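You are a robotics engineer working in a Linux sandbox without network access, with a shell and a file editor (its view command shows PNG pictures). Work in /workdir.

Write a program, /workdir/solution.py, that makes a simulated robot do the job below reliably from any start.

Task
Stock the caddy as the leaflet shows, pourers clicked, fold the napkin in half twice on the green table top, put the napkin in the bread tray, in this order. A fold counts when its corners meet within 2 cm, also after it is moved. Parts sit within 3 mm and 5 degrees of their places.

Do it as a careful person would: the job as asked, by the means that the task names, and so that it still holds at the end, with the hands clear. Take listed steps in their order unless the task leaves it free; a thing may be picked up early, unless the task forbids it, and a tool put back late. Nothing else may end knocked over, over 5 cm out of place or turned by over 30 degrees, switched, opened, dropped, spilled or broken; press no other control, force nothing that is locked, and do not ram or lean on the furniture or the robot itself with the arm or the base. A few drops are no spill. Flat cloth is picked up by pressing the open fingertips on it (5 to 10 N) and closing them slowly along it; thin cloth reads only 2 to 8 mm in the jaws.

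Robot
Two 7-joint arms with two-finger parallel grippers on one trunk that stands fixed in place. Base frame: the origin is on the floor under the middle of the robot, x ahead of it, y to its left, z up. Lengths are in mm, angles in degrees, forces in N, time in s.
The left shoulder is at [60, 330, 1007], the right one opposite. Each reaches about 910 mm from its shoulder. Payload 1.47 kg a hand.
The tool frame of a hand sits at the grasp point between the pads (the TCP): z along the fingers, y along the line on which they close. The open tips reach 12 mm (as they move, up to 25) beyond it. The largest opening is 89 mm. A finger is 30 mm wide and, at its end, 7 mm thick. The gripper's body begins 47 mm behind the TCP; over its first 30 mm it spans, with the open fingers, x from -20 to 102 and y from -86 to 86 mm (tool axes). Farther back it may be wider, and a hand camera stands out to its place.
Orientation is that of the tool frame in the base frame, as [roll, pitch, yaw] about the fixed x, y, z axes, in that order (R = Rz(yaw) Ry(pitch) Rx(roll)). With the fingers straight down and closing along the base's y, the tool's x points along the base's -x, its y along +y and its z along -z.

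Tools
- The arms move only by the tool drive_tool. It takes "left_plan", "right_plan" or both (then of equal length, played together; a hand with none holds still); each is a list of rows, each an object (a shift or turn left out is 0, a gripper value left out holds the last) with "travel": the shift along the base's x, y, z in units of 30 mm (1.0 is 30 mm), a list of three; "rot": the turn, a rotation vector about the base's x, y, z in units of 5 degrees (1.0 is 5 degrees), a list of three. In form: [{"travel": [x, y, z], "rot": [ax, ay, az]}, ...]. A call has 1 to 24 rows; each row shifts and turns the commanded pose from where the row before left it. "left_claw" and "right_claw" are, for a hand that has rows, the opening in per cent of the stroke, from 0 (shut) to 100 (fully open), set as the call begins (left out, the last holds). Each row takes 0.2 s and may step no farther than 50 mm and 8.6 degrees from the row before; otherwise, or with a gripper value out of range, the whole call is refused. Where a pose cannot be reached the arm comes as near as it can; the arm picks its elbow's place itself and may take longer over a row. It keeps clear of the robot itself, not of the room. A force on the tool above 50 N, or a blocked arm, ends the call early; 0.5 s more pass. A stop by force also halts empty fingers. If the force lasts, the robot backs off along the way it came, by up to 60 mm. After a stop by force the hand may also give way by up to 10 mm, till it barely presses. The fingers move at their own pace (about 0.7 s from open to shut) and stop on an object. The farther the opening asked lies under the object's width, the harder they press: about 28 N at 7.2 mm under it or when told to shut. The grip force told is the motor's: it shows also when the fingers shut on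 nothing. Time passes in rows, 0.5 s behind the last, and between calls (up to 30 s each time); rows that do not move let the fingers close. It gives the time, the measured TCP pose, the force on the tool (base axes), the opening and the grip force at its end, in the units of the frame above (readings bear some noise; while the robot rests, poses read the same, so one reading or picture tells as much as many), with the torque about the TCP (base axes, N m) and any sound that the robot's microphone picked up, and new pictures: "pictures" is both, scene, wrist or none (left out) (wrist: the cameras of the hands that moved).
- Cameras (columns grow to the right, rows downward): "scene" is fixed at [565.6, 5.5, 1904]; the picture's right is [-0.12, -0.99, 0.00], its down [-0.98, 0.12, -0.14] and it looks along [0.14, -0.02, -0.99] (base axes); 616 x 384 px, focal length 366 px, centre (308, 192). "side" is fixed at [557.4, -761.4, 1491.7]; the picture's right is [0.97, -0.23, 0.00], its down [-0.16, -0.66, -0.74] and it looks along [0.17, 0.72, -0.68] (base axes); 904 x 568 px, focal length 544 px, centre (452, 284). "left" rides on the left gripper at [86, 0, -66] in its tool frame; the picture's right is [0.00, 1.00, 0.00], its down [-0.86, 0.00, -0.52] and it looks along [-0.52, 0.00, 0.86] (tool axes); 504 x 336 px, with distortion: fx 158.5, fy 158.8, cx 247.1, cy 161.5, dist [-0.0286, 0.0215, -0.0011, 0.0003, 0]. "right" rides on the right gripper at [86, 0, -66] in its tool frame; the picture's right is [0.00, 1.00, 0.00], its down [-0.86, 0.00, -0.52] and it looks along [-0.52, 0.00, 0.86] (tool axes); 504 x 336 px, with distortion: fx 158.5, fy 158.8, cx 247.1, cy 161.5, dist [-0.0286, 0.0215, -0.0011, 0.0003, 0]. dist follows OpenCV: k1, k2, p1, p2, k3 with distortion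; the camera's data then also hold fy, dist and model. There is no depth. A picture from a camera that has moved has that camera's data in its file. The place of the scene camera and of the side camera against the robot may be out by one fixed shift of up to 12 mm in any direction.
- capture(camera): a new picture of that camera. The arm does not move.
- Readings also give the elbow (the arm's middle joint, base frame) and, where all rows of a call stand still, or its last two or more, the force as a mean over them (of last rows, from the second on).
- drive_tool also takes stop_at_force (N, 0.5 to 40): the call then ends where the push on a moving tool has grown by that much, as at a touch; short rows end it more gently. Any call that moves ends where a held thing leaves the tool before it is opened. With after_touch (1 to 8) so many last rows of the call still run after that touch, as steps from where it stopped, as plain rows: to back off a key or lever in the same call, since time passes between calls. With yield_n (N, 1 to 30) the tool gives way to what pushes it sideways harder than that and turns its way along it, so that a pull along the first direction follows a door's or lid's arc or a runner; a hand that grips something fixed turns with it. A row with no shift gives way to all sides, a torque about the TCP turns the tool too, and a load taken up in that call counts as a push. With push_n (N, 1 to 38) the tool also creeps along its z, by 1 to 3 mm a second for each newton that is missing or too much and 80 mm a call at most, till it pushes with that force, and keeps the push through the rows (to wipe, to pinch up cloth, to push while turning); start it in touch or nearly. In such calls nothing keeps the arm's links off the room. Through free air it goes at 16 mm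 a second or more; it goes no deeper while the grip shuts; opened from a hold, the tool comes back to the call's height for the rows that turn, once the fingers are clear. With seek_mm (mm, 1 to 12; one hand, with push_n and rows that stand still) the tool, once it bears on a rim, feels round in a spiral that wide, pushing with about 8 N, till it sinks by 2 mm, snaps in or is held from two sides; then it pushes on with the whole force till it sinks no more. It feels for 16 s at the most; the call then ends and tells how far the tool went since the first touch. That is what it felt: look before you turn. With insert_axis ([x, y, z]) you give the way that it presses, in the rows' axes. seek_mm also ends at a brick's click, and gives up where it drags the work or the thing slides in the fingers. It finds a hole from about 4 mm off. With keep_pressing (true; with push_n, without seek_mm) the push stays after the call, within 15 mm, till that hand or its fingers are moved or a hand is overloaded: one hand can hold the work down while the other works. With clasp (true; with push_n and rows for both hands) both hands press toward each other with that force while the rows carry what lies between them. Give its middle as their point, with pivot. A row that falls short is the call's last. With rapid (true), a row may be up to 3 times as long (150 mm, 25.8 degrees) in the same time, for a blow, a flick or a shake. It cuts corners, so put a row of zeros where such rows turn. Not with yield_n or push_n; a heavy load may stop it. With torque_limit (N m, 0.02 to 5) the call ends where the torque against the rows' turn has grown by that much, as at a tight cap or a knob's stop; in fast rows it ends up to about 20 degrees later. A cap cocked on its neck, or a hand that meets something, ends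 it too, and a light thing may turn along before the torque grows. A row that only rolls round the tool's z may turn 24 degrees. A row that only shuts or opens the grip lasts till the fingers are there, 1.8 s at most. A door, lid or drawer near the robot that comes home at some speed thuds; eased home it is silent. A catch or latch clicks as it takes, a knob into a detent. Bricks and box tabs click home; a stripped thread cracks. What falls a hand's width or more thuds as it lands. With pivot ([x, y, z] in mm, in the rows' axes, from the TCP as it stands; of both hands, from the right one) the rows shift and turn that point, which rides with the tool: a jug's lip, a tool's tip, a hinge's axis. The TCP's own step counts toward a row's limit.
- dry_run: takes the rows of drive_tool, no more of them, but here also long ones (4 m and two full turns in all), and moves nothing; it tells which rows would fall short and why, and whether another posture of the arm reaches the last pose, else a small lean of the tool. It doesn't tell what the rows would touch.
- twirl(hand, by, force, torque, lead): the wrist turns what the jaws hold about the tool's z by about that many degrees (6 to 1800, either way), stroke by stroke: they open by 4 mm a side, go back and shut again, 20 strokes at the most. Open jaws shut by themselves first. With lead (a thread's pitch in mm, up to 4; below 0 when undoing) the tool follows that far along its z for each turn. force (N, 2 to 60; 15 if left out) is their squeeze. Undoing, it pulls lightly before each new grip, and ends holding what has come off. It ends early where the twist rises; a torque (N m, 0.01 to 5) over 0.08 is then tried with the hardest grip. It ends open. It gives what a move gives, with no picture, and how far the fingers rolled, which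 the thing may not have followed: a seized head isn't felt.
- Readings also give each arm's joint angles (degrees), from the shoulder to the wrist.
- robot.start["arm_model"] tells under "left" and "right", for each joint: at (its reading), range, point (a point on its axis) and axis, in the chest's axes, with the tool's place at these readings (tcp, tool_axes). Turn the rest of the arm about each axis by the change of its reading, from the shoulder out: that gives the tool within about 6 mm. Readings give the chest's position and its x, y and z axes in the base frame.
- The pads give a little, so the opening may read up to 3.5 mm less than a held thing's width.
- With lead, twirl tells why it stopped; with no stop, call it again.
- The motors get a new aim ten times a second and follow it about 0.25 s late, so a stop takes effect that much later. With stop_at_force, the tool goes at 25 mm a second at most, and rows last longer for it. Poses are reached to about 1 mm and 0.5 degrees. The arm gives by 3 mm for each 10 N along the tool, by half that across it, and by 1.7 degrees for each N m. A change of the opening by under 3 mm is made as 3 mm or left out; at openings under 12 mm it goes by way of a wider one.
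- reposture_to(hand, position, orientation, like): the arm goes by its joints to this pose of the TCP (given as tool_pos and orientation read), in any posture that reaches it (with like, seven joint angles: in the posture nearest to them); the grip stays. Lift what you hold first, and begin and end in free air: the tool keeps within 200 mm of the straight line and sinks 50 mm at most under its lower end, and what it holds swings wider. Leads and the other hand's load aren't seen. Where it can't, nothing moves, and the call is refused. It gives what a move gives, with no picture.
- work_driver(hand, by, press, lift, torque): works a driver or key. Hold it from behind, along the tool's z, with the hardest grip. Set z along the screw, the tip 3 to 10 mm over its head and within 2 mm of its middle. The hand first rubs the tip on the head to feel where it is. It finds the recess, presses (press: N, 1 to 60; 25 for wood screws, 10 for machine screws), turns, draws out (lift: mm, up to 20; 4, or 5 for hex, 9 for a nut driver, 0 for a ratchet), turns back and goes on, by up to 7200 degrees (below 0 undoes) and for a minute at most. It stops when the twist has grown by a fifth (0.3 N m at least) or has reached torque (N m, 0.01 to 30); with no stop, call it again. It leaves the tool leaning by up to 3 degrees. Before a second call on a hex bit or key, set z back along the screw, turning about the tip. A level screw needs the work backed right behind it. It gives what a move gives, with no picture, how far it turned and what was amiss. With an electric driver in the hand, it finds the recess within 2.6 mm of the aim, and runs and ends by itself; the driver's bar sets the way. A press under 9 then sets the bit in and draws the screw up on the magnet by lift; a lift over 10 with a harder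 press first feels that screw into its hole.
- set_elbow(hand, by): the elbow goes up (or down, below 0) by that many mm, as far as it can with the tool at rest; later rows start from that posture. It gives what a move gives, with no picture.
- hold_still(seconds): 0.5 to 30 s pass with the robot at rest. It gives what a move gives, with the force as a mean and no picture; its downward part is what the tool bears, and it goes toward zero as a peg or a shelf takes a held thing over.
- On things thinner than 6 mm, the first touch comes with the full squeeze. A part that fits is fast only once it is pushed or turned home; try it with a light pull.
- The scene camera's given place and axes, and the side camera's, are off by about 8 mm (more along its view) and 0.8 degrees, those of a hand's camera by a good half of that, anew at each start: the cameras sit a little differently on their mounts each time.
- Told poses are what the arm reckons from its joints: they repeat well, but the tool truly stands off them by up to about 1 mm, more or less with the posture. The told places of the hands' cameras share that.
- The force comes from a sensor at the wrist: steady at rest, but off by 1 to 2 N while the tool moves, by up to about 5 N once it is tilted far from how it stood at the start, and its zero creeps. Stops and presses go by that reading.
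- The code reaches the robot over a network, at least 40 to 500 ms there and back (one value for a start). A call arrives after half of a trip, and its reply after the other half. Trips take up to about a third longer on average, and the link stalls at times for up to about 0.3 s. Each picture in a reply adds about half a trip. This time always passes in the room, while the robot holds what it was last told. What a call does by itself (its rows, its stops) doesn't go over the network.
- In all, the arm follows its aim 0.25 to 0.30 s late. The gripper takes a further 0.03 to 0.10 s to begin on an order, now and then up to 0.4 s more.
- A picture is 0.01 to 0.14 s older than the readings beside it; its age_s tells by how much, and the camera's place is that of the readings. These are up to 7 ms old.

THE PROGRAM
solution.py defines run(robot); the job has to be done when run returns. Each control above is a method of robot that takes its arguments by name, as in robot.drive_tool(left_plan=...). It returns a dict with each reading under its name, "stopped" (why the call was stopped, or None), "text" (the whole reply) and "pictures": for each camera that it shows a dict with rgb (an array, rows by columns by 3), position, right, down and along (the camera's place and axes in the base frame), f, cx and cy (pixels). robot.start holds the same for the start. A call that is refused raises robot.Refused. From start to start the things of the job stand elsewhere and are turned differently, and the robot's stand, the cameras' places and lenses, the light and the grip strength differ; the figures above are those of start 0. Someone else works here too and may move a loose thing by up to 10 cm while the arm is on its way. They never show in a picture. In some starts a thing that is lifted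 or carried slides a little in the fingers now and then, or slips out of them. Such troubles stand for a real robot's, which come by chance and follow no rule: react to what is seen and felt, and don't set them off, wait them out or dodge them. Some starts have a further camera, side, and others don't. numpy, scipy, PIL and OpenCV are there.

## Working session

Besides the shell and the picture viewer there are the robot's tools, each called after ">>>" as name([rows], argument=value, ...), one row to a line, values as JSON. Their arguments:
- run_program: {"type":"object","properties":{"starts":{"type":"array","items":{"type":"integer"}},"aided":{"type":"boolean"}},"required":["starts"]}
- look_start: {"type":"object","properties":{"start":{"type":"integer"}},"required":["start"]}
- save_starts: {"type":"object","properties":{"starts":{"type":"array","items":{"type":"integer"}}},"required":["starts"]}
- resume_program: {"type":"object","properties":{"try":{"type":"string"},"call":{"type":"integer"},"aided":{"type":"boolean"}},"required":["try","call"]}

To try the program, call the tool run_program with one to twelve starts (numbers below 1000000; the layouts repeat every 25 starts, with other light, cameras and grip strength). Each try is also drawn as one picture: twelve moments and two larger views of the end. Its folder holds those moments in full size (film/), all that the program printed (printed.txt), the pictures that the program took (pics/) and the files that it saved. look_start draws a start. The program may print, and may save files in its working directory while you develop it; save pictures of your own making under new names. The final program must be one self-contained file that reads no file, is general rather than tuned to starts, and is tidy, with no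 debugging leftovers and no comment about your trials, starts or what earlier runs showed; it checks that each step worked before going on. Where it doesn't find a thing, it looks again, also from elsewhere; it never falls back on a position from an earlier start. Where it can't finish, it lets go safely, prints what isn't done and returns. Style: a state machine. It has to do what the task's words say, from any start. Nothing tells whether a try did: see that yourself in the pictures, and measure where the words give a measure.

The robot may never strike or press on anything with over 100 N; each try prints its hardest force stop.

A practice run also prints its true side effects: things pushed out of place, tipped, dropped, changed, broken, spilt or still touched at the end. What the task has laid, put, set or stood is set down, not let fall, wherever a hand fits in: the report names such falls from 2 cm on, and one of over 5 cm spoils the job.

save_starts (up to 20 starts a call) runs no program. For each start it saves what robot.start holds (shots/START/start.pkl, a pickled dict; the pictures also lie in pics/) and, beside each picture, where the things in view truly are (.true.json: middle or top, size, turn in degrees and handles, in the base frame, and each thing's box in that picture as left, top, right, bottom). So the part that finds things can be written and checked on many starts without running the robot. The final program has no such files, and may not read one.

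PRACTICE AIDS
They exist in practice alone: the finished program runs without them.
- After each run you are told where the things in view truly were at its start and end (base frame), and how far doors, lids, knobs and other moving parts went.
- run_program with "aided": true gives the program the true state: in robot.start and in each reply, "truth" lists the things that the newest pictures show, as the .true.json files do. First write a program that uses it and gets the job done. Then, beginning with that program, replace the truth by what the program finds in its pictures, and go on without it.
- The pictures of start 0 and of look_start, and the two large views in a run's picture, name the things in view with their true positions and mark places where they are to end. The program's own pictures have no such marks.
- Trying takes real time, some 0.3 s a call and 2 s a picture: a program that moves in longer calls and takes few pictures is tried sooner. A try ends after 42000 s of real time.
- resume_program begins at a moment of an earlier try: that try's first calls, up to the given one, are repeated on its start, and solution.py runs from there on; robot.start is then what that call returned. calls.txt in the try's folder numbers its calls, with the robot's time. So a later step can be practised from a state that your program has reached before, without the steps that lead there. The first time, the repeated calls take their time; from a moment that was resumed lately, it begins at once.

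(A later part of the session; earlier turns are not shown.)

```bash
cd /workdir && ls && wc -l src/*.py dev/*.py
```

```text
dev
pics
runs
shots
solution.py
src
start0
view
  100 src/a_geometry.py
  114 src/b_things.py
  384 src/c_vision.py
  134 src/d_arms.py
  111 src/e_plan.py
  306 src/f_caddy.py
   13 src/h_run.py
   65 dev/base.py
   22 dev/e1.py
   47 dev/e2.py
   77 dev/e3.py
   24 dev/e4.py
   72 dev/e5.py
   51 dev/e6.py
   68 dev/hook.py
   24 dev/kin.py
   12 dev/leaf.py
   26 dev/lib.py
   13 dev/mont.py
   17 dev/ov.py
   15 dev/show.py
   12 dev/t.py
   26 dev/v0.py
 1733 total
```

```bash
cd /workdir && cat src/a_geometry.py src/b_things.py src/c_vision.py
```

```text
"""Stocks the cruet caddy, folds the napkin twice and lays it in the bread tray.

Lengths are in mm, angles in degrees, forces in N, all in the robot's base frame.
Everything is found with the two hand cameras, which are first calibrated on the caddy.
"""
import itertools
import math
from collections import Counter
from dataclasses import dataclass
from functools import cached_property

import cv2
import numpy as np
from scipy.optimize import least_squares
from scipy.spatial.transform import Rotation


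class Trouble(Exception):
    """A step that could not be done."""


# ---------------------------------------------------------------- geometry

UP = np.array([0.0, 0.0, 1.0])


def vec(*values):
    return np.hstack(values).astype(float)


def unit(v):
    return v / np.maximum(np.linalg.norm(v, axis=-1, keepdims=True), 1e-12)


def spin(axis, degrees):
    return Rotation.from_euler(axis, degrees, degrees=True).as_matrix()


def towards(heading):
    return spin("z", heading)[:, 0]


def bearing(v):
    return math.degrees(math.atan2(v[1], v[0]))


def wrap(angle, period=360.0):
    return (angle + period / 2) % period - period / 2


def turn_between(a, b):
    """The rotation vector that takes the orientation a to b."""
    return Rotation.from_matrix(b @ a.T).as_rotvec(degrees=True)


def circle(count):
    angles = np.linspace(0, 2 * np.pi, count, endpoint=False)
    return np.column_stack([np.cos(angles), np.sin(angles), np.zeros(count)])


class Pose:
    def __init__(self, p, R=None):
        self.p = np.array(p, float)
        self.R = np.eye(3) if R is None else R

    def __matmul__(self, other):
        return Pose(self.apply(other.p), self.R @ other.R)

    def inverse(self):
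        return Pose(-self.p @ self.R, self.R.T)

    def apply(self, points):
        return np.asarray(points, float) @ self.R.T + self.p

    def local(self, points):
        return (np.asarray(points, float) - self.p) @ self.R

    def shifted(self, by):
        return Pose(self.p + by, self.R)

    def at_height(self, z):
        return Pose(vec(self.p[:2], z), self.R)

    def blend(self, other, share):
        part = Rotation.from_rotvec(share * turn_between(self.R, other.R), degrees=True)
        return Pose(self.p + share * (other.p - self.p), part.as_matrix() @ self.R)

    @property
    def yaw(self):
        return bearing(self.R[:, 0])

    @property
    def lean(self):
        return math.degrees(math.acos(np.clip(self.R[2, 2], -1, 1)))


def standing(p, yaw=0.0):
    return Pose(p, spin("z", yaw))


# ---------------------------------------------------------------- the things

@dataclass(frozen=True)
class Shape:
    """A part with its foot at the origin and its axis along z."""
    pieces: tuple          # convex turned pieces, each a run of (radius, z)
    width: float = 0.0     # across the jaws
    grip_low: float = 0.0  # the lowest point of the pads, above the foot
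    plate: tuple = ()      # half thickness, half width, lower z, upper z

    @property
    def height(self):
        return self.plate[3] if self.plate else self.pieces[-1][-1][1]

    @property
    def radius(self):
        return self.width / 2 if self.plate else max(r for piece in self.pieces for r, _ in piece)

    def hulls(self):
        """The corners of each convex piece."""
        hulls = [np.vstack([r * circle(40) + z * UP for r, z in piece]) for piece in self.pieces]
        if self.plate:
            x, y, low, high = self.plate
            hulls.append(np.array(list(itertools.product((-x, x), (-y, y), (low, high))), float))
        return hulls

    def skin(self, spacing=7.0):
        """Points spread over the surface."""
        def span(low, high):
            return np.linspace(low, high, 2 + int((high - low) / spacing))

        points = [list(itertools.product(span(-x, x), span(-y, y), span(low, high)))
                  for x, y, low, high in [self.plate] * bool(self.plate)]
        for piece in self.pieces:
            radii, heights = zip(*piece)
            rings = [(np.interp(z, heights, radii), z) for z in span(heights[0], heights[-1])]
            rings += [(r, heights[-1]) for r in span(0, radii[-1])[:-1]]
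            points += [r * circle(4 + int(2 * np.pi * r / spacing)) + z * UP for r, z in rings]
        return np.vstack(points)


BOTTLE = Shape((((22.5, 0), (22.5, 62), (21, 68), (17.5, 75), (12, 81), (7.5, 84)),
                ((7.5, 84), (7.5, 100))), 45, 22)
SHAKER = Shape((((17, 0), (18, 2), (18, 44), (15, 54), (15, 62), (11, 65)),), 36, 18.5)
SHAPES = {
    "number stand": Shape((((17, 0), (17, 14), (9, 20)), ((6, 20), (6, 120))), 12, 58),
    "table number": Shape((((10.5, 0), (10.5, 18)),), 44, 20, plate=(6.9, 21.8, 18, 58)),
    "oil bottle": BOTTLE,
    "vinegar bottle": BOTTLE,
    "pourer": Shape((((12, 0), (12, 15)), ((4.5, 15), (2.8, 40))), 24, 2),
    "toothpick pot": Shape((((15, 0), (15, 36)), ((8, 36), (8, 55))), 30, 18),
    "toothpick cover": Shape((((18, 0), (18, 33)),), 36, 6),
    "salt shaker": SHAKER,
    "pepper shaker": SHAKER,
}

CADDY_SIZE = vec(124, 190, 22)
WELL_DEPTH = 14.0
WELLS = {                  # x away from the lettered side, y, radius
    "back left": (28, 60, 23.3), "back middle": (28, 0, 17.8), "back right": (28, -60, 23.3),
    "front left": (-33, 60, 18.8), "front middle": (-33, 0, 15.8), "front right": (-33, -60, 18.8),
}


@dataclass(frozen=True)
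class Step:
    kind: str
    well: str
    onto: str = ""         # the part in that well that takes this one
    depth: float = WELL_DEPTH
    clicks: bool = False


LEAFLET = (
    Step("number stand", "back middle"),
    Step("table number", "back middle", "number stand", 18),
    Step("oil bottle", "back left"),
    Step("vinegar bottle", "back right"),
    Step("pourer", "back left", "oil bottle", 10, clicks=True),
    Step("pourer", "back right", "vinegar bottle", 10, clicks=True),
    Step("toothpick pot", "front middle"),
    Step("toothpick cover", "front middle", "toothpick pot", 27),
    Step("salt shaker", "front left"),
    Step("pepper shaker", "front right"),
)


@dataclass(eq=False)
class Part:
    kind: str
    pose: Pose
    seated: bool = False

    @property
    def shape(self):
        return SHAPES[self.kind]

    @property
    def top(self):
        return self.pose.apply(self.shape.height * UP)

    def hulls(self):
        return [self.pose.apply(hull) for hull in self.shape.hulls()]

    def skin(self):
        return self.pose.apply(self.shape.skin())


def caddy_skin(caddy):
    """Points on the top of the caddy, whose pose is the middle of that top."""
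    x, y = CADDY_SIZE[:2] / 2
    return caddy.apply(list(itertools.product(np.linspace(-x, x, 14), np.linspace(-y, y, 20), (0,))))


# ---------------------------------------------------------------- pictures

# log(R/G), log(B/G) and log(G) against the table's green, and the spread of each
COLOURS = {
    "green": ((0.0, 0.0, -0.1), (0.07, 0.07, 0.30)),
    "yellow": ((0.37, -1.0, 0.15), (0.10, 0.30, 0.35)),
    "red": ((0.72, 0.17, -1.0), (0.20, 0.10, 0.40)),
    "blue": ((-0.25, 0.62, -0.6), (0.20, 0.17, 0.35)),
    "wood": ((0.54, -0.25, -0.3), (0.11, 0.11, 0.40)),
    "white": ((0.22, 0.13, 0.30), (0.07, 0.07, 0.35)),
    "black": ((0.17, 0.12, -1.1), (0.10, 0.10, 0.35)),
}


def sample(image, pixels):
    pixels = np.asarray(pixels, np.float32)
    return cv2.remap(image, pixels[..., 0], pixels[..., 1], cv2.INTER_LINEAR, borderMode=cv2.BORDER_REPLICATE)


def disc(radius):
    size = 2 * int(round(radius)) + 1
    return cv2.getStructuringElement(cv2.MORPH_ELLIPSE, (size, size))


def box_corners(middle, half):
    return middle + half * np.array(list(itertools.product((-1, 1), repeat=3)))


class View:
    """A hand camera's picture. The mount is that camera's shift and turn against its told pose."""

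    def __init__(self, picture, mount, tool, gap):
        u, _, vt = np.linalg.svd(np.column_stack([picture["right"], picture["down"], picture["along"]]))
        self.told = Pose(picture["position"], u @ vt)
        self.focal = vec(picture["f"], picture.get("fy", picture["f"]))
        self.centre = vec(picture["cx"], picture["cy"]) - 0.5
        self.dist = np.array(picture.get("dist", np.zeros(5)), float)
        self.tool, self.gap = tool, gap
        self.set_mount(mount)
        rgb = np.asarray(picture["rgb"], np.float32) + 4
        self.size = vec(rgb.shape[1], rgb.shape[0])
        red, green, blue = cv2.split(rgb)
        table = (green > 1.05 * red) & (green > 1.03 * blue) & (green > 50)
        self.tone = rgb / np.median(rgb[table] if table.any() else rgb.reshape(-1, 3), axis=0)

    def set_mount(self, mount):
        self.pose = self.told @ Pose(mount[:3], Rotation.from_rotvec(mount[3:], degrees=True).as_matrix())

    @cached_property
    def colours(self):
        """For each colour, how surely each pixel has it."""
        red, green, blue = cv2.split(np.log(cv2.GaussianBlur(self.tone, (0, 0), 0.6)))
        shade = np.dstack([red - green, blue - green, green])
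        odds = [(1 + (((shade - np.float32(mean)) / np.float32(spread)) ** 2).sum(2) / 4) ** -4
                for mean, spread in COLOURS.values()]
        return dict(zip(COLOURS, odds / sum(odds)))

    def colour(self, names):
        return sum(self.colours[name] for name in names.split())

    @cached_property
    def contrast(self):
        """Brightness and two colour differences, in which edges are sought."""
        red, green, blue = cv2.split(self.tone)
        return np.dstack([green, 2 * (red - green), 2 * (blue - green)])

    @cached_property
    def grain(self):
        """The direction and the clearness of the edge at each pixel, whichever of its sides is the lighter."""
        smooth = cv2.GaussianBlur(np.sqrt(self.tone), (0, 0), 0.8)
        x, y = cv2.Sobel(smooth, -1, 1, 0), cv2.Sobel(smooth, -1, 0, 1)
        xx, xy, yy = (x * x).sum(2), (x * y).sum(2), (y * y).sum(2)
        return np.dstack([xx - yy, 2 * xy]) / (xx + yy + 0.0225)[..., None]

    def project(self, points):
        local = self.pose.local(points)
        depth = np.maximum(local[..., 2], 0.3 * np.linalg.norm(local, axis=-1))
        x, y = local[..., 0] / depth, local[..., 1] / depth
        k1, k2, p1, p2, k3 = self.dist
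        rr = x * x + y * y
        gain = 1 + rr * (k1 + rr * (k2 + rr * k3))
        return self.centre + self.focal * np.stack([x * gain + 2 * p1 * x * y + p2 * (rr + 2 * x * x),
                                                    y * gain + p1 * (rr + 2 * y * y) + 2 * p2 * x * y], -1)

    def across(self, points, ways):
        """The picture's directions across lines that run those ways."""
        return unit(self.project(points + ways) - self.project(points))[:, ::-1] * (1, -1)

    def inside(self, pixels, margin=3):
        return ((pixels > margin) & (pixels < self.size - 1 - margin)).all(-1)

    def cover(self, hulls, grow=0):
        """The pixels that those convex bodies take up."""
        mask = np.zeros(self.tone.shape[:2], np.uint8)
        for hull in hulls:
            cv2.fillConvexPoly(mask, cv2.convexHull(np.round(self.project(hull) * 8).astype(np.int32)), 1, shift=3)
        return cv2.dilate(mask, disc(grow)) > 0

    def hand(self):
        """The pixels that the camera's own hand takes up."""
        return self.cover([self.tool.apply(box_corners(middle, half))
                           for middle, half in zip(*hand_boxes(self.gap)) if abs(middle[0]) < 1 and middle[2] > -100], 3)

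    def hidden(self, parts):
        return self.hand() | self.cover([hull for part in parts for hull in part.hulls()], 2)

    def rim(self, hulls):
        """Points on the outline of a group of convex bodies, and the outward direction in the picture at each."""
        rings = []
        for hull in hulls:
            pixels = self.project(hull).astype(np.float32)
            order = cv2.convexHull(pixels, returnPoints=False).ravel()
            rings.append((hull[np.r_[order, order[0]]], pixels[np.r_[order, order[0]]]))
        points, normals = [], []
        for ring, pixels in rings:
            length = np.r_[0, np.cumsum(np.linalg.norm(np.diff(pixels, axis=0), axis=1))]
            stops = np.linspace(0, length[-1], int(np.clip(length[-1] / 1.5, 16, 120)), endpoint=False)
            spots = np.column_stack([np.interp(stops, length, column) for column in ring.T])
            here = self.project(spots)
            outward = unit(np.roll(here, -1, 0) - np.roll(here, 1, 0))[:, ::-1] * (1, -1)
            free = [all(cv2.pointPolygonTest(other, tuple(pixel), False) < 0 for _, other in rings if other is not pixels)
                    for pixel in here + 1.5 * outward]
            points.append(spots[free])
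            normals.append(outward[free])
        return np.vstack(points), np.vstack(normals)

    def edges(self, pixels, normals, reach):
        """The clearest edge across each pixel, within reach: where it lies and how strong it is."""
        steps = np.arange(-reach - 1, reach + 1.01, 0.25)
        lines = pixels[:, None] + steps[:, None] * normals[:, None]
        sideways = (normals[:, ::-1] * (1, -1))[:, None]
        profile = sum(sample(self.contrast, lines + k * sideways) for k in (-0.8, 0, 0.8)) / 3
        slope = np.linalg.norm(profile[:, 6:] - profile[:, :-6], axis=2)
        steps = steps[3:-3]
        peaks = (slope[:, 1:-1] >= slope[:, :-2]) & (slope[:, 1:-1] > slope[:, 2:])
        merit = peaks * np.sqrt(slope[:, 1:-1]) * np.exp(-0.5 * (steps[1:-1] / reach) ** 2)
        best, rows = merit.argmax(1) + 1, np.arange(len(pixels))
        before, peak, after = (slope[rows, best + k] for k in (-1, 0, 1))
        fine = np.clip((before - after) / np.minimum(before - 2 * peak + after, -1e-9), -1, 1) / 8
        return pixels + (steps[best] + fine)[:, None] * normals, peak * peaks.any(1)


def fit_edges(sights, place, start, spread, reaches):
    """Draws a model's edges onto those of the pictures.

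    A sight is a view, the pixels to leave out, and a function that gives the edges seen of a model at a pose,
    as points and directions across them. place(x) gives that pose for each sight. The unknowns x keep near
    their start by their spread. Returns x, the number of edge points that agree and the number in sight.
    """
    x = np.array(start, float)
    for reach in reaches:
        matches, strong = [], []
        for (view, mask, trace), pose in zip(sights, place(x)):
            points, normals = trace(view, pose)
            pixels = view.project(points)
            clear = view.inside(pixels) & (sample(mask.view(np.uint8), pixels[None])[0] == 0)
            found, strength = view.edges(pixels, normals, reach)
            weight = np.clip(strength / 0.15 - 0.3, 0, 1)
            matches.append((view, pose.local(points[clear]), found[clear], (normals * weight[:, None])[clear]))
            strong += list(weight[clear] > 0.2)

        def misfit(y):
            return np.concatenate([((view.project(moved.apply(points)) - found) * across).sum(1)
                                   for (view, points, found, across), moved in zip(matches, place(y))]
                                  + [0.3 * (y - start) / spread])

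        result = least_squares(misfit, x, loss="cauchy", f_scale=max(0.3, reach / 5), max_nfev=12, xtol=1e-5)
        x = result.x
    return x, int(np.sum(np.abs(result.fun[:-len(x)])[strong] < 0.8)) if strong else 0, len(strong)


class Chart:
    """A grid over a level stretch, onto which pictures are laid."""

    def __init__(self, low, high, cell):
        self.cell = cell
        self.grid = np.stack(np.meshgrid(*(np.arange(a, b, cell) for a, b in zip(low, high))), -1)

    def lay(self, view, image, z):
        pixels = view.project(np.dstack([self.grid, np.full(self.grid.shape[:2], z)]))
        return sample(np.float32(image), pixels) * view.inside(pixels)

    def place(self, cells):
        return self.grid[0, 0] + self.cell * np.asarray(cells, float)


# ---------------------------------------------------------------- finding the caddy

# Straight runs of a finger's outline, from the middle of its pad's front edge, in the tool's axes.
FINGER_OUTLINE = (((-15, 0.6, -30), (-15, 0.6, -3)), ((-12, 0.6, 0), (12, 0.6, 0)),
                  ((15, 3, 0.2), (15, 7, 0.2)), ((15, 8, -2), (15, 8, -10)))


def caddy_edges(view, caddy):
    """The rims of the wells, and those edges of the top that stand out against the table."""
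    ring = circle(36)
    points = [vec(x, y, 0) + r * ring for x, y, r in WELLS.values()]
    outward = [ring] * len(WELLS)
    eye, half = caddy.local(view.pose.p), CADDY_SIZE * (0.5, 0.5, 0)
    for side in (vec(1, 0, 0), vec(-1, 0, 0), vec(0, 1, 0), vec(0, -1, 0)):
        drop = 0 if side @ (eye - side * half) < 0 else CADDY_SIZE[2]
        points.append((side + np.outer(np.linspace(-0.9, 0.9, 24), np.cross(UP, side))) * (half + 0.3) - drop * UP)
        outward.append(np.tile(side, (24, 1)))
    points, outward = caddy.apply(np.vstack(points)), np.vstack(outward) @ caddy.R.T
    return points, view.across(points, np.cross(UP, outward))


def finger_edges(view, tool):
    """The outline of the fingertips."""
    corner = vec(0, view.gap / 2, tip_reach(view.gap))
    runs = [np.linspace(a, b, 12) + corner for a, b in FINGER_OUTLINE]
    points = np.vstack([run * (1, side, 1) for run in runs for side in (1, -1)])
    ways = np.vstack([np.tile(unit(run[-1] - run[0]) * (1, side, 1), (len(run), 1)) for run in runs for side in (1, -1)])
    return tool.apply(points), view.across(tool.apply(points), ways @ tool.R.T)


def fit_caddy(view, caddy, parts=(), reaches=(4, 2.5, 1.5)):
    """The caddy's pose near the given one, the edge points that agree and those that could be seen."""
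    def place(x):
        return [standing(caddy.p + vec(x[:2], 0), caddy.yaw + x[2])]
    x, agree, seen = fit_edges([(view, view.hidden(parts), caddy_edges)], place, np.zeros(3), vec(3, 3, 2), reaches)
    return place(x)[0], agree, seen


def wooden_blocks(view, z, chart):
    """The middle, the short and the long side and the short side's heading of each wide wooden patch."""
    wood = np.uint8(chart.lay(view, view.colour("wood"), z) > 0.5)
    wood = cv2.morphologyEx(cv2.morphologyEx(wood, cv2.MORPH_CLOSE, disc(12 / chart.cell)),
                            cv2.MORPH_OPEN, disc(25 / chart.cell))
    for contour in cv2.findContours(wood, cv2.RETR_EXTERNAL, cv2.CHAIN_APPROX_NONE)[0]:
        middle, (a, b), angle = cv2.minAreaRect(contour)
        yield chart.place(middle), min(a, b) * chart.cell, max(a, b) * chart.cell, angle + 90 * (a > b)


def find_caddy(view, z, parts=(), z_known=True):
    """The caddy's pose from one picture, or None. Where z is only a guess, the caddy's size corrects it."""
    best, most = None, 80
    for middle, short, long, heading in wooden_blocks(view, z, Chart((380, -700), (1100, 500), 2.0)):
        scale = CADDY_SIZE[1] / long
        if abs(math.log(scale)) < 0.3 and 0.55 < short / long < 0.85:
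            top = view.pose.p + (1 if z_known else scale) * (vec(middle, z) - view.pose.p)
            for yaw in (heading, heading + 180):
                caddy, agree, _ = fit_caddy(view, standing(top, yaw), parts, (5, 3, 2, 1.5))
                if agree > most:
                    best, most = caddy, agree
    return best


def calibrate(views, caddy, spread):
    """Fits the camera's mount to the caddy, whose x, y, z and yaw are free by their spread, and to the fingers."""
    def place(x):
        for view in views:
            view.set_mount(x[:6])
        return [standing(caddy.p + x[6:9], caddy.yaw + x[9])] * len(views) + [view.tool for view in views]

    sights, spread = [(view, view.hand(), caddy_edges) for view in views], vec(5, 5, 8, 0.6, 0.6, 0.6, spread)
    x = fit_edges(sights, place, np.zeros(10), spread, (6, 5, 4, 2.5))[0]
    sights += [(view, view.cover([]), finger_edges) for view in views]
    x, agree, seen = fit_edges(sights, place, x, spread, (6, 5, 4, 2.5, 2, 1.5))
    return x[:6], place(x)[0], agree / max(seen, 1)


# ---------------------------------------------------------------- finding the parts

# In the order in which they are sought: slices of each part as z, radius and the colours that may cover it.
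MARKS = {
    "oil bottle": ((6, 21, "yellow"), (55, 21, "yellow"), (95, 7, "yellow")),
    "vinegar bottle": ((6, 21, "red"), (55, 21, "red"), (95, 7, "red")),
    "toothpick pot": ((4, 14, "blue"), (20, 14, "blue"), (33, 14, "blue wood")),
    "table number": ((5, 9, "wood"), (25, 7, "wood"), (54, 7, "wood")),
    "salt shaker": ((5, 17, "white"), (35, 17, "white"), (62, 13, "white")),
    "pepper shaker": ((5, 17, "black white"), (35, 17, "black white"), (62, 13, "white")),
    "number stand": ((17, 14, "white"), (119, 5, "white")),
    "toothpick cover": ((33, 16, "white"),),
    "pourer": ((3, 11, "black"), (13, 11, "black white")),
}
# Glossy flanks mirror the table and toothpicks are ragged, so only these pieces show a clean outline.
CLEAN_PIECES = {
    "number stand": Shape((((17, 14), (9, 20)), ((5.6, 119), (5.6, 120)))),
    "toothpick cover": Shape((((17.2, 32), (17.2, 33)),)),
    "toothpick pot": Shape((((15, 0), (15, 36)),)),
    "pepper shaker": Shape((((15, 55), (15, 62), (11, 65)),)),
    "vinegar bottle": Shape((((20.5, 0), (22, 45), (22, 62), (20.5, 68), (17, 75), (7.5, 84)), BOTTLE.pieces[1])),
}


def in_front(view, part, others):
    """Those of the others that may hide the part."""
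    def distance(thing):
        return np.linalg.norm((thing.pose.p - view.pose.p)[:2])
    return [other for other in others if other is not part
            and other.top[2] > part.pose.p[2] + 30 and distance(other) < distance(part) + 10]


def fit_part(views, part, others, spread=(3, 3, 0.01), reaches=(4, 2.5, 1.5, 1.5)):
    """The part's pose near its present one, and the share of its outline that the pictures bear out."""
    hulls = CLEAN_PIECES.get(part.kind, part.shape).hulls()

    def place(x):
        return [Pose(part.pose.p + x[:3], spin("z", x[3]) @ part.pose.R)] * len(views)

    def trace(view, pose):
        return view.rim([pose.apply(hull) for hull in hulls])

    x, agree, seen = fit_edges([(view, view.hidden(in_front(view, part, others)), trace) for view in views], place,
                               np.zeros(4), vec(spread, 10 if part.shape.plate else 0.01), reaches)
    return place(x)[0], agree / max(seen, 20)


def likeness(view, part, others, names):
    """The share of the part's place in the picture that has those colours; None if little of it shows."""
    mask = view.cover(part.hulls()) & ~view.hidden(in_front(view, part, others))
    return view.colour(names)[mask].mean() if mask.sum() > 60 else None


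def slide_in_jaws(first, view, shape, held):
    """How far, in its own axes, a held part has slid between two pictures; zero unless that shows clearly."""
    skin = shape.skin(0.7)
    skin = skin[np.abs(skin[:, 1]) < shape.width / 2 - 1.5] * vec(1.04, 1, 1)
    skin = skin[np.argsort(np.linalg.norm((first.tool @ held).apply(skin) - first.pose.p, axis=1))]
    pixels, nearest = np.unique(np.round(first.project((first.tool @ held).apply(skin))), axis=0, return_index=True)
    slides = np.array(list(itertools.product((0, *np.arange(-4, 4.1, 0.8)), (0,), np.arange(0, -40, -1))))
    before = sample(first.grain, pixels[None])
    after = sample(view.grain, view.project((view.tool @ held).apply(skin[nearest] + slides[:, None])))
    match = (after * before).sum((1, 2)) / np.sqrt((after ** 2).sum((1, 2)) * (before ** 2).sum() + 1e-9)
    return slides[match.argmax()] * (match.max() > match[np.linalg.norm(slides, axis=1) < 1.5].max() + 0.15)


def open_ground(view, table, known):
    """The pixels in which a loose part may be sought: not the hand, not a known part, nothing large."""
    scale = view.focal[0] / (view.pose.p[2] - table)
    large = cv2.morphologyEx(np.uint8(view.colour("green") < 0.5), cv2.MORPH_OPEN, disc(42 * scale))
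    return ~view.hidden(known) & (cv2.dilate(large, disc(2)) == 0)


def darkness(views, part):
    """The share of black among the black and white of a part's lower flank."""
    black = white = 1.0
    for view in views:
        flank = view.cover([part.pose.apply(15 * circle(16) + 4 * UP)]) & ~view.hand()
        black += view.colour("black")[flank].sum()
        white += view.colour("white")[flank].sum() / 2
    return black / (black + white)


def candidates(views, grounds, kind, table, chart):
    """The places at which the pictures agree best on an upright part of that kind, with their scores."""
    score = 0
    for z, radius, names in MARKS[kind]:
        kernel = np.float32(disc(radius / chart.cell))
        votes, voters = (cv2.filter2D(sum(chart.lay(view, vote(view) * ground, table + z)
                                          for view, ground in zip(views, grounds)), -1, kernel / kernel.sum())
                         for vote in (lambda view: 2 * view.colour(names) - 1, lambda view: 1))
        score = score + votes / (voters + 0.7) / len(MARKS[kind])
    for _ in range(3):
        _, best, _, cell = cv2.minMaxLoc(score)
        if best > 0.15:
            yield best, vec(chart.place(cell), table)
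        score = score * (np.linalg.norm(chart.grid - chart.place(cell), axis=2) > 25)


def survey(views, table, wanted, known):
    """Finds upright parts of the wanted kinds on the table. A kind that isn't seen is left out."""
    chart = Chart((440, -660), (1000, 300), 3.0)
    grounds = [open_ground(view, table, known) for view in views]
    found = []
    for kind in sorted(wanted, key=list(MARKS).index):
        best, most, others = None, 1.05, list(known) + found
        for score, place in candidates(views, grounds, kind, table, chart):
            part = Part(kind, standing(place))
            if part.shape.plate:
                part = max((Part(kind, standing(place, yaw)) for yaw in range(-90, 90, 10)),
                           key=lambda turned: sum(likeness(view, turned, others, "wood") or 0 for view in views))
            part.pose, share = fit_part(views, part, others)
            if part.shape is SHAKER and (darkness(views, part) > 0.25) != (kind == "pepper shaker"):
                continue
            if score + 1.5 * share > most:
                best, most = part, score + 1.5 * share
        if best:
            found.append(best)
            grounds = [ground & ~view.cover(best.hulls(), 2) for view, ground in zip(views, grounds)]
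    return found
```

```bash
cd /workdir && cat src/d_arms.py src/e_plan.py
```

```text
# ---------------------------------------------------------------- the arms

STROKE = 89.0
PAD_WIDTH, PAD_LENGTH = 30.0, 37.0
CAMERA_IN_TOOL = vec(86, 0, -66)
LEVEL_TILT = 31.0          # the tilt at which a hand camera looks straight down
SHOULDERS = {"left": vec(60, 330, 1007), "right": vec(60, -330, 1007)}
WRIST_BACK, WRIST_OFFSET, ARM_LENGTH = 300.0, 76.0, 625.0
EASY_POSTURE = [0, -5, 0, 105, 0, 75, 0]
GIVE = 1.0                 # how far the aim lies beyond the tool, in mm for each N that it pushes with
SPLAY = 0.13               # the share of that by which the tool creeps outwards under a downward push


def facing(heading, tilt):
    """Fingers down, their tips and the camera swung towards the heading."""
    return spin("z", heading) @ spin("y", -tilt) @ np.diag([1.0, -1.0, -1.0])


def tip_reach(gap):
    """How far the fingertips stand beyond the TCP; they swing on 55 mm links."""
    return math.sqrt(55.0 ** 2 - (gap / 2 - 9) ** 2) - 30.3


def camera_at(place, heading=0.0, tilt=LEVEL_TILT):
    R = facing(heading, tilt)
    return Pose(place - R @ CAMERA_IN_TOOL, R)


def rest_pose(hand):
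    return Pose(vec(480, SHOULDERS[hand][1], 1080), facing(0, 0))


def hand_boxes(gap):
    """The hand as boxes in the tool frame: their middles and half sizes."""
    tip, face = tip_reach(gap), gap / 2
    boxes = [(-22, 22, -45, 45, -75, -47), (-38, 38, -52, 52, -210, -75), (-58, -36, -20, 20, -138, -88),
             (70, 108, -15, 15, -98, -58), (35, 85, -8, 8, -140, -80)]
    for inner, outer, back, front in ((face, face + 7, tip - 12, tip), (face, face + 11, tip - 38, tip - 12),
                                      (face, face + 19, tip - 47, tip - 38), (face, face + 33, tip - 61, tip - 47),
                                      (20, max(face + 41, 55), -100, tip - 61)):
        boxes += [(-15, 15, inner, outer, back, front), (-15, 15, -outer, -inner, back, front)]
    boxes = np.array(boxes, float).reshape(-1, 3, 2)
    return boxes.mean(2), np.ptp(boxes, axis=2) / 2


class Arms:
    """Moves the hands along straight legs, always from their measured poses."""

    def __init__(self, robot):
        self.robot = robot
        self.reply = robot.start
        self.mounts = {hand: np.zeros(6) for hand in SHOULDERS}
        self.clicked = False

    def pose(self, hand):
        return Pose(self.reply[hand + "_tool_pos"], spin("xyz", self.reply[hand + "_orientation"]))

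    def gap(self, hand):
        return self.reply[hand + "_finger_gap"]

    def force(self, hand):
        return np.array(self.reply[hand + "_ft_force"], float)

    def rows(self, ways, step, turn):
        rows = {hand: [] for hand in ways}
        here = {hand: self.pose(hand) for hand in ways}
        for poses in zip(*ways.values()):
            legs = {hand: (to.p - here[hand].p, turn_between(here[hand].R, to.R))
                    for hand, to in zip(ways, poses)}
            count = max(1, *(math.ceil(max(np.linalg.norm(shift) / step, np.linalg.norm(rot) / turn))
                             for shift, rot in legs.values()))
            for hand, (shift, rot) in legs.items():
                rows[hand] += [{"travel": (shift / count / 30).tolist(), "rot": (rot / count / 5).tolist()}] * count
            here = dict(zip(ways, poses))
        return rows

    def drive(self, rows, gap=None, **options):
        claws = {} if gap is None else {hand + "_claw": float(np.clip(100 * gap / STROKE, 0, 100)) for hand in rows}
        for first in range(0, len(next(iter(rows.values()))), 24):
            plans = {hand + "_plan": plan[first:first + 24] for hand, plan in rows.items()}
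            self.reply = self.robot.drive_tool(**plans, **claws, **options)
            self.clicked |= any(sound in str(self.reply.get("heard")) for sound in ("snap", "click"))
            if self.reply["stopped"]:
                break
        return self.reply["stopped"]

    def move_both(self, ways, step=45.0, turn=8.0, **options):
        """Gives the reason for which the move was stopped, or None."""
        return self.drive(self.rows(ways, step, turn), **options)

    def move(self, hand, *poses, **options):
        return self.move_both({hand: poses}, **options)

    def shift(self, hand, by, **options):
        return self.move(hand, self.pose(hand).shifted(by), **options)

    def stay(self, *hands, rows=1, **options):
        return self.drive({hand: [{"travel": [0, 0, 0]}] * rows for hand in hands}, **options)

    def settle(self, hand, pose):
        """Takes up what the last move left over."""
        for _ in range(2):
            now = self.pose(hand)
            if np.linalg.norm(pose.p - now.p) < 0.3 and np.linalg.norm(turn_between(now.R, pose.R)) < 0.3:
                break
            self.move(hand, pose)

    def downwards(self, hand):
        """The way to push so that the tool presses straight down."""
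        return unit(-UP - SPLAY * towards(bearing(self.pose(hand).p - SHOULDERS[hand])))

    def ease(self, hand, rise=0.0):
        """Takes the push off what the tool bears on, and rises by that much."""
        self.shift(hand, rise * UP - max(0.0, self.force(hand)[2] - 1) * GIVE * self.downwards(hand), step=10)

    def can_reach(self, hand, *poses):
        reply = self.robot.dry_run(**{hand + "_plan": self.rows({hand: poses}, 2000, 360)[hand]})
        return "fall short" not in reply["text"]

    def look(self, hand, *poses, **options):
        """A picture from the last of the poses, taken at rest."""
        rows = self.rows({hand: poses}, 45.0, 8.0)[hand]
        if self.drive({hand: rows + [{"travel": [0, 0, 0]}]}, **options):
            self.stay(hand)
        picture = self.robot.capture(camera=hand)["pictures"][hand]
        return View(picture, self.mounts[hand], self.pose(hand), self.gap(hand))

    def reposture(self, hand):
        pose = rest_pose(hand)
        angles = Rotation.from_matrix(pose.R).as_euler("xyz", degrees=True)
        self.reply = self.robot.reposture_to(hand=hand, position=pose.p.tolist(),
                                             orientation=angles.tolist(), like=EASY_POSTURE)


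# ---------------------------------------------------------------- planning a grasp

AMPLE = 9.0                # more room than this is worth nothing
TILTS = (25, 32, 40, 48)
OPENING = 12.0             # the jaws' opening over a part's width, to take it
RELEASE = 7.0              # and to let it go


def grasp_frame(shape, heading, tilt):
    """The tool's pose against the foot of an upright part whose axis runs through the pads' middle."""
    R = facing(heading, tilt)
    middle = shape.grip_low + PAD_WIDTH / 2 * abs(R[2, 0]) + PAD_LENGTH / 2 * abs(R[2, 2])
    return Pose(middle * UP - R[:, 2] * (tip_reach(shape.width) - PAD_LENGTH / 2), R)


def hand_room(poses, gap, points):
    """The least distance between the hand at any of the poses and the points."""
    middles, halves = hand_boxes(gap)
    local = np.vstack([pose.local(points) for pose in poses])
    local = local[(np.abs(local - vec(25, 0, -90)) < vec(110, 110, 140)).all(1)].astype(np.float32)
    least = 20.0
    for middle, half in zip(middles, halves):
        if len(local):
            outside = np.abs(local - middle) - half
            distance = np.linalg.norm(np.maximum(outside, 0), axis=1) + np.minimum(outside.max(1), 0)
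            least = min(least, distance.min())
    return least


def load_room(feet, shape, points):
    """The least distance between an upright part with its foot at any of those places and the points."""
    offsets = points[None] - np.array(feet)[:, None]
    beside = np.linalg.norm(offsets[..., :2], axis=2) - shape.radius
    return float(np.maximum(beside, -offsets[..., 2]).min(initial=20.0))


def strain(hand, pose):
    """How far the pose stretches the arm; at 1 it is nearly straight."""
    x, y, z = pose.local(SHOULDERS[hand])
    return math.hypot(math.hypot(x, y) - WRIST_OFFSET, z + WRIST_BACK) / ARM_LENGTH


def along(poses, spacing):
    """Poses at about that spacing along straight legs."""
    dense = [poses[0]]
    for a, b in zip(poses, poses[1:]):
        length = max(np.linalg.norm(b.p - a.p), 2 * np.linalg.norm(turn_between(a.R, b.R)))
        dense += [a.blend(b, s) for s in np.linspace(0, 1, 2 + int(length / spacing))[1:]]
    return dense


@dataclass
class Plan:
    room: float
    worth: float
    tilt: float
    pick_heading: float
    place_heading: float
    way_out: list          # shifts from the seat, along which the hand comes and goes


def pick_options(hand, part, tilt, others):
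    """For each heading from which the part can be taken: its worth, the room left and the heading."""
    shape = part.shape
    outward = bearing(part.pose.p - SHOULDERS[hand])
    headings = [part.pose.yaw] if shape.plate else outward + np.arange(-90, 91, 10)
    for heading in headings:
        pose = grasp_frame(shape, heading, tilt).shifted(part.pose.p)
        if strain(hand, pose) < 1:
            room = hand_room([pose.shifted(z * UP) for z in (0, 10, 25, 50, 80)], shape.width + OPENING, others)
            yield min(room, AMPLE) - abs(wrap(heading - outward)) / 45, room, heading


def place_options(hand, shape, seat, depth, tilt, others):
    """The same for setting a part on its seat, with the way that the hand takes."""
    turns = [0] if shape.plate else np.arange(-45, 46, 9)
    for turn, back in itertools.product(turns, (0, 45)):
        heading = seat.yaw + turn
        pose = grasp_frame(shape, heading, tilt).shifted(seat.p)
        clear = (depth + 10) * UP
        way = [clear, clear + 55 * UP - back * towards(heading), clear + 110 * UP - back * towards(heading)]
        if strain(hand, pose) < 1:
            poses = along([pose] + [pose.shifted(shift) for shift in way], 12)
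            room = min(hand_room(poses, shape.width + RELEASE, others),
                       load_room([seat.p + p.p - pose.p for p in poses if p.p[2] >= pose.p[2] + clear[2]],
                                 shape, others))
            yield min(room, AMPLE) - abs(turn) / 45 - back / 90, room, heading, way


def plan_transfer(hand, part, seat, depth, others):
    """The ways to bring the part to its seat, each with its own tilt, the roomiest first."""
    plans = []
    for tilt in TILTS:
        pick = max(pick_options(hand, part, tilt, others), key=lambda o: o[0], default=None)
        place = max(place_options(hand, part.shape, seat, depth, tilt, others), key=lambda o: o[0], default=None)
        if pick and place:
            worth = min(pick[0], place[0]) + 0.3 * max(pick[0], place[0]) - abs(tilt - 35) / 15
            plans.append(Plan(min(pick[1], place[1]), worth, tilt, pick[2], place[2], place[3]))
    return sorted(plans, key=lambda plan: -plan.worth)


def carry_height(start, end, shape, held, others):
    """The lowest height of the TCP at which hand and part pass safely over everything between two poses."""
    for z in np.arange(max(start.p[2] + 15, end.p[2]), start.p[2] + 300, 12):
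        poses = along([start.at_height(z), end.at_height(z)], 15)
        if min(hand_room(poses[1:-1] or poses, shape.width, others),
               load_room([(pose @ held).p for pose in poses], shape, others)) > AMPLE:
            break
    return z
```

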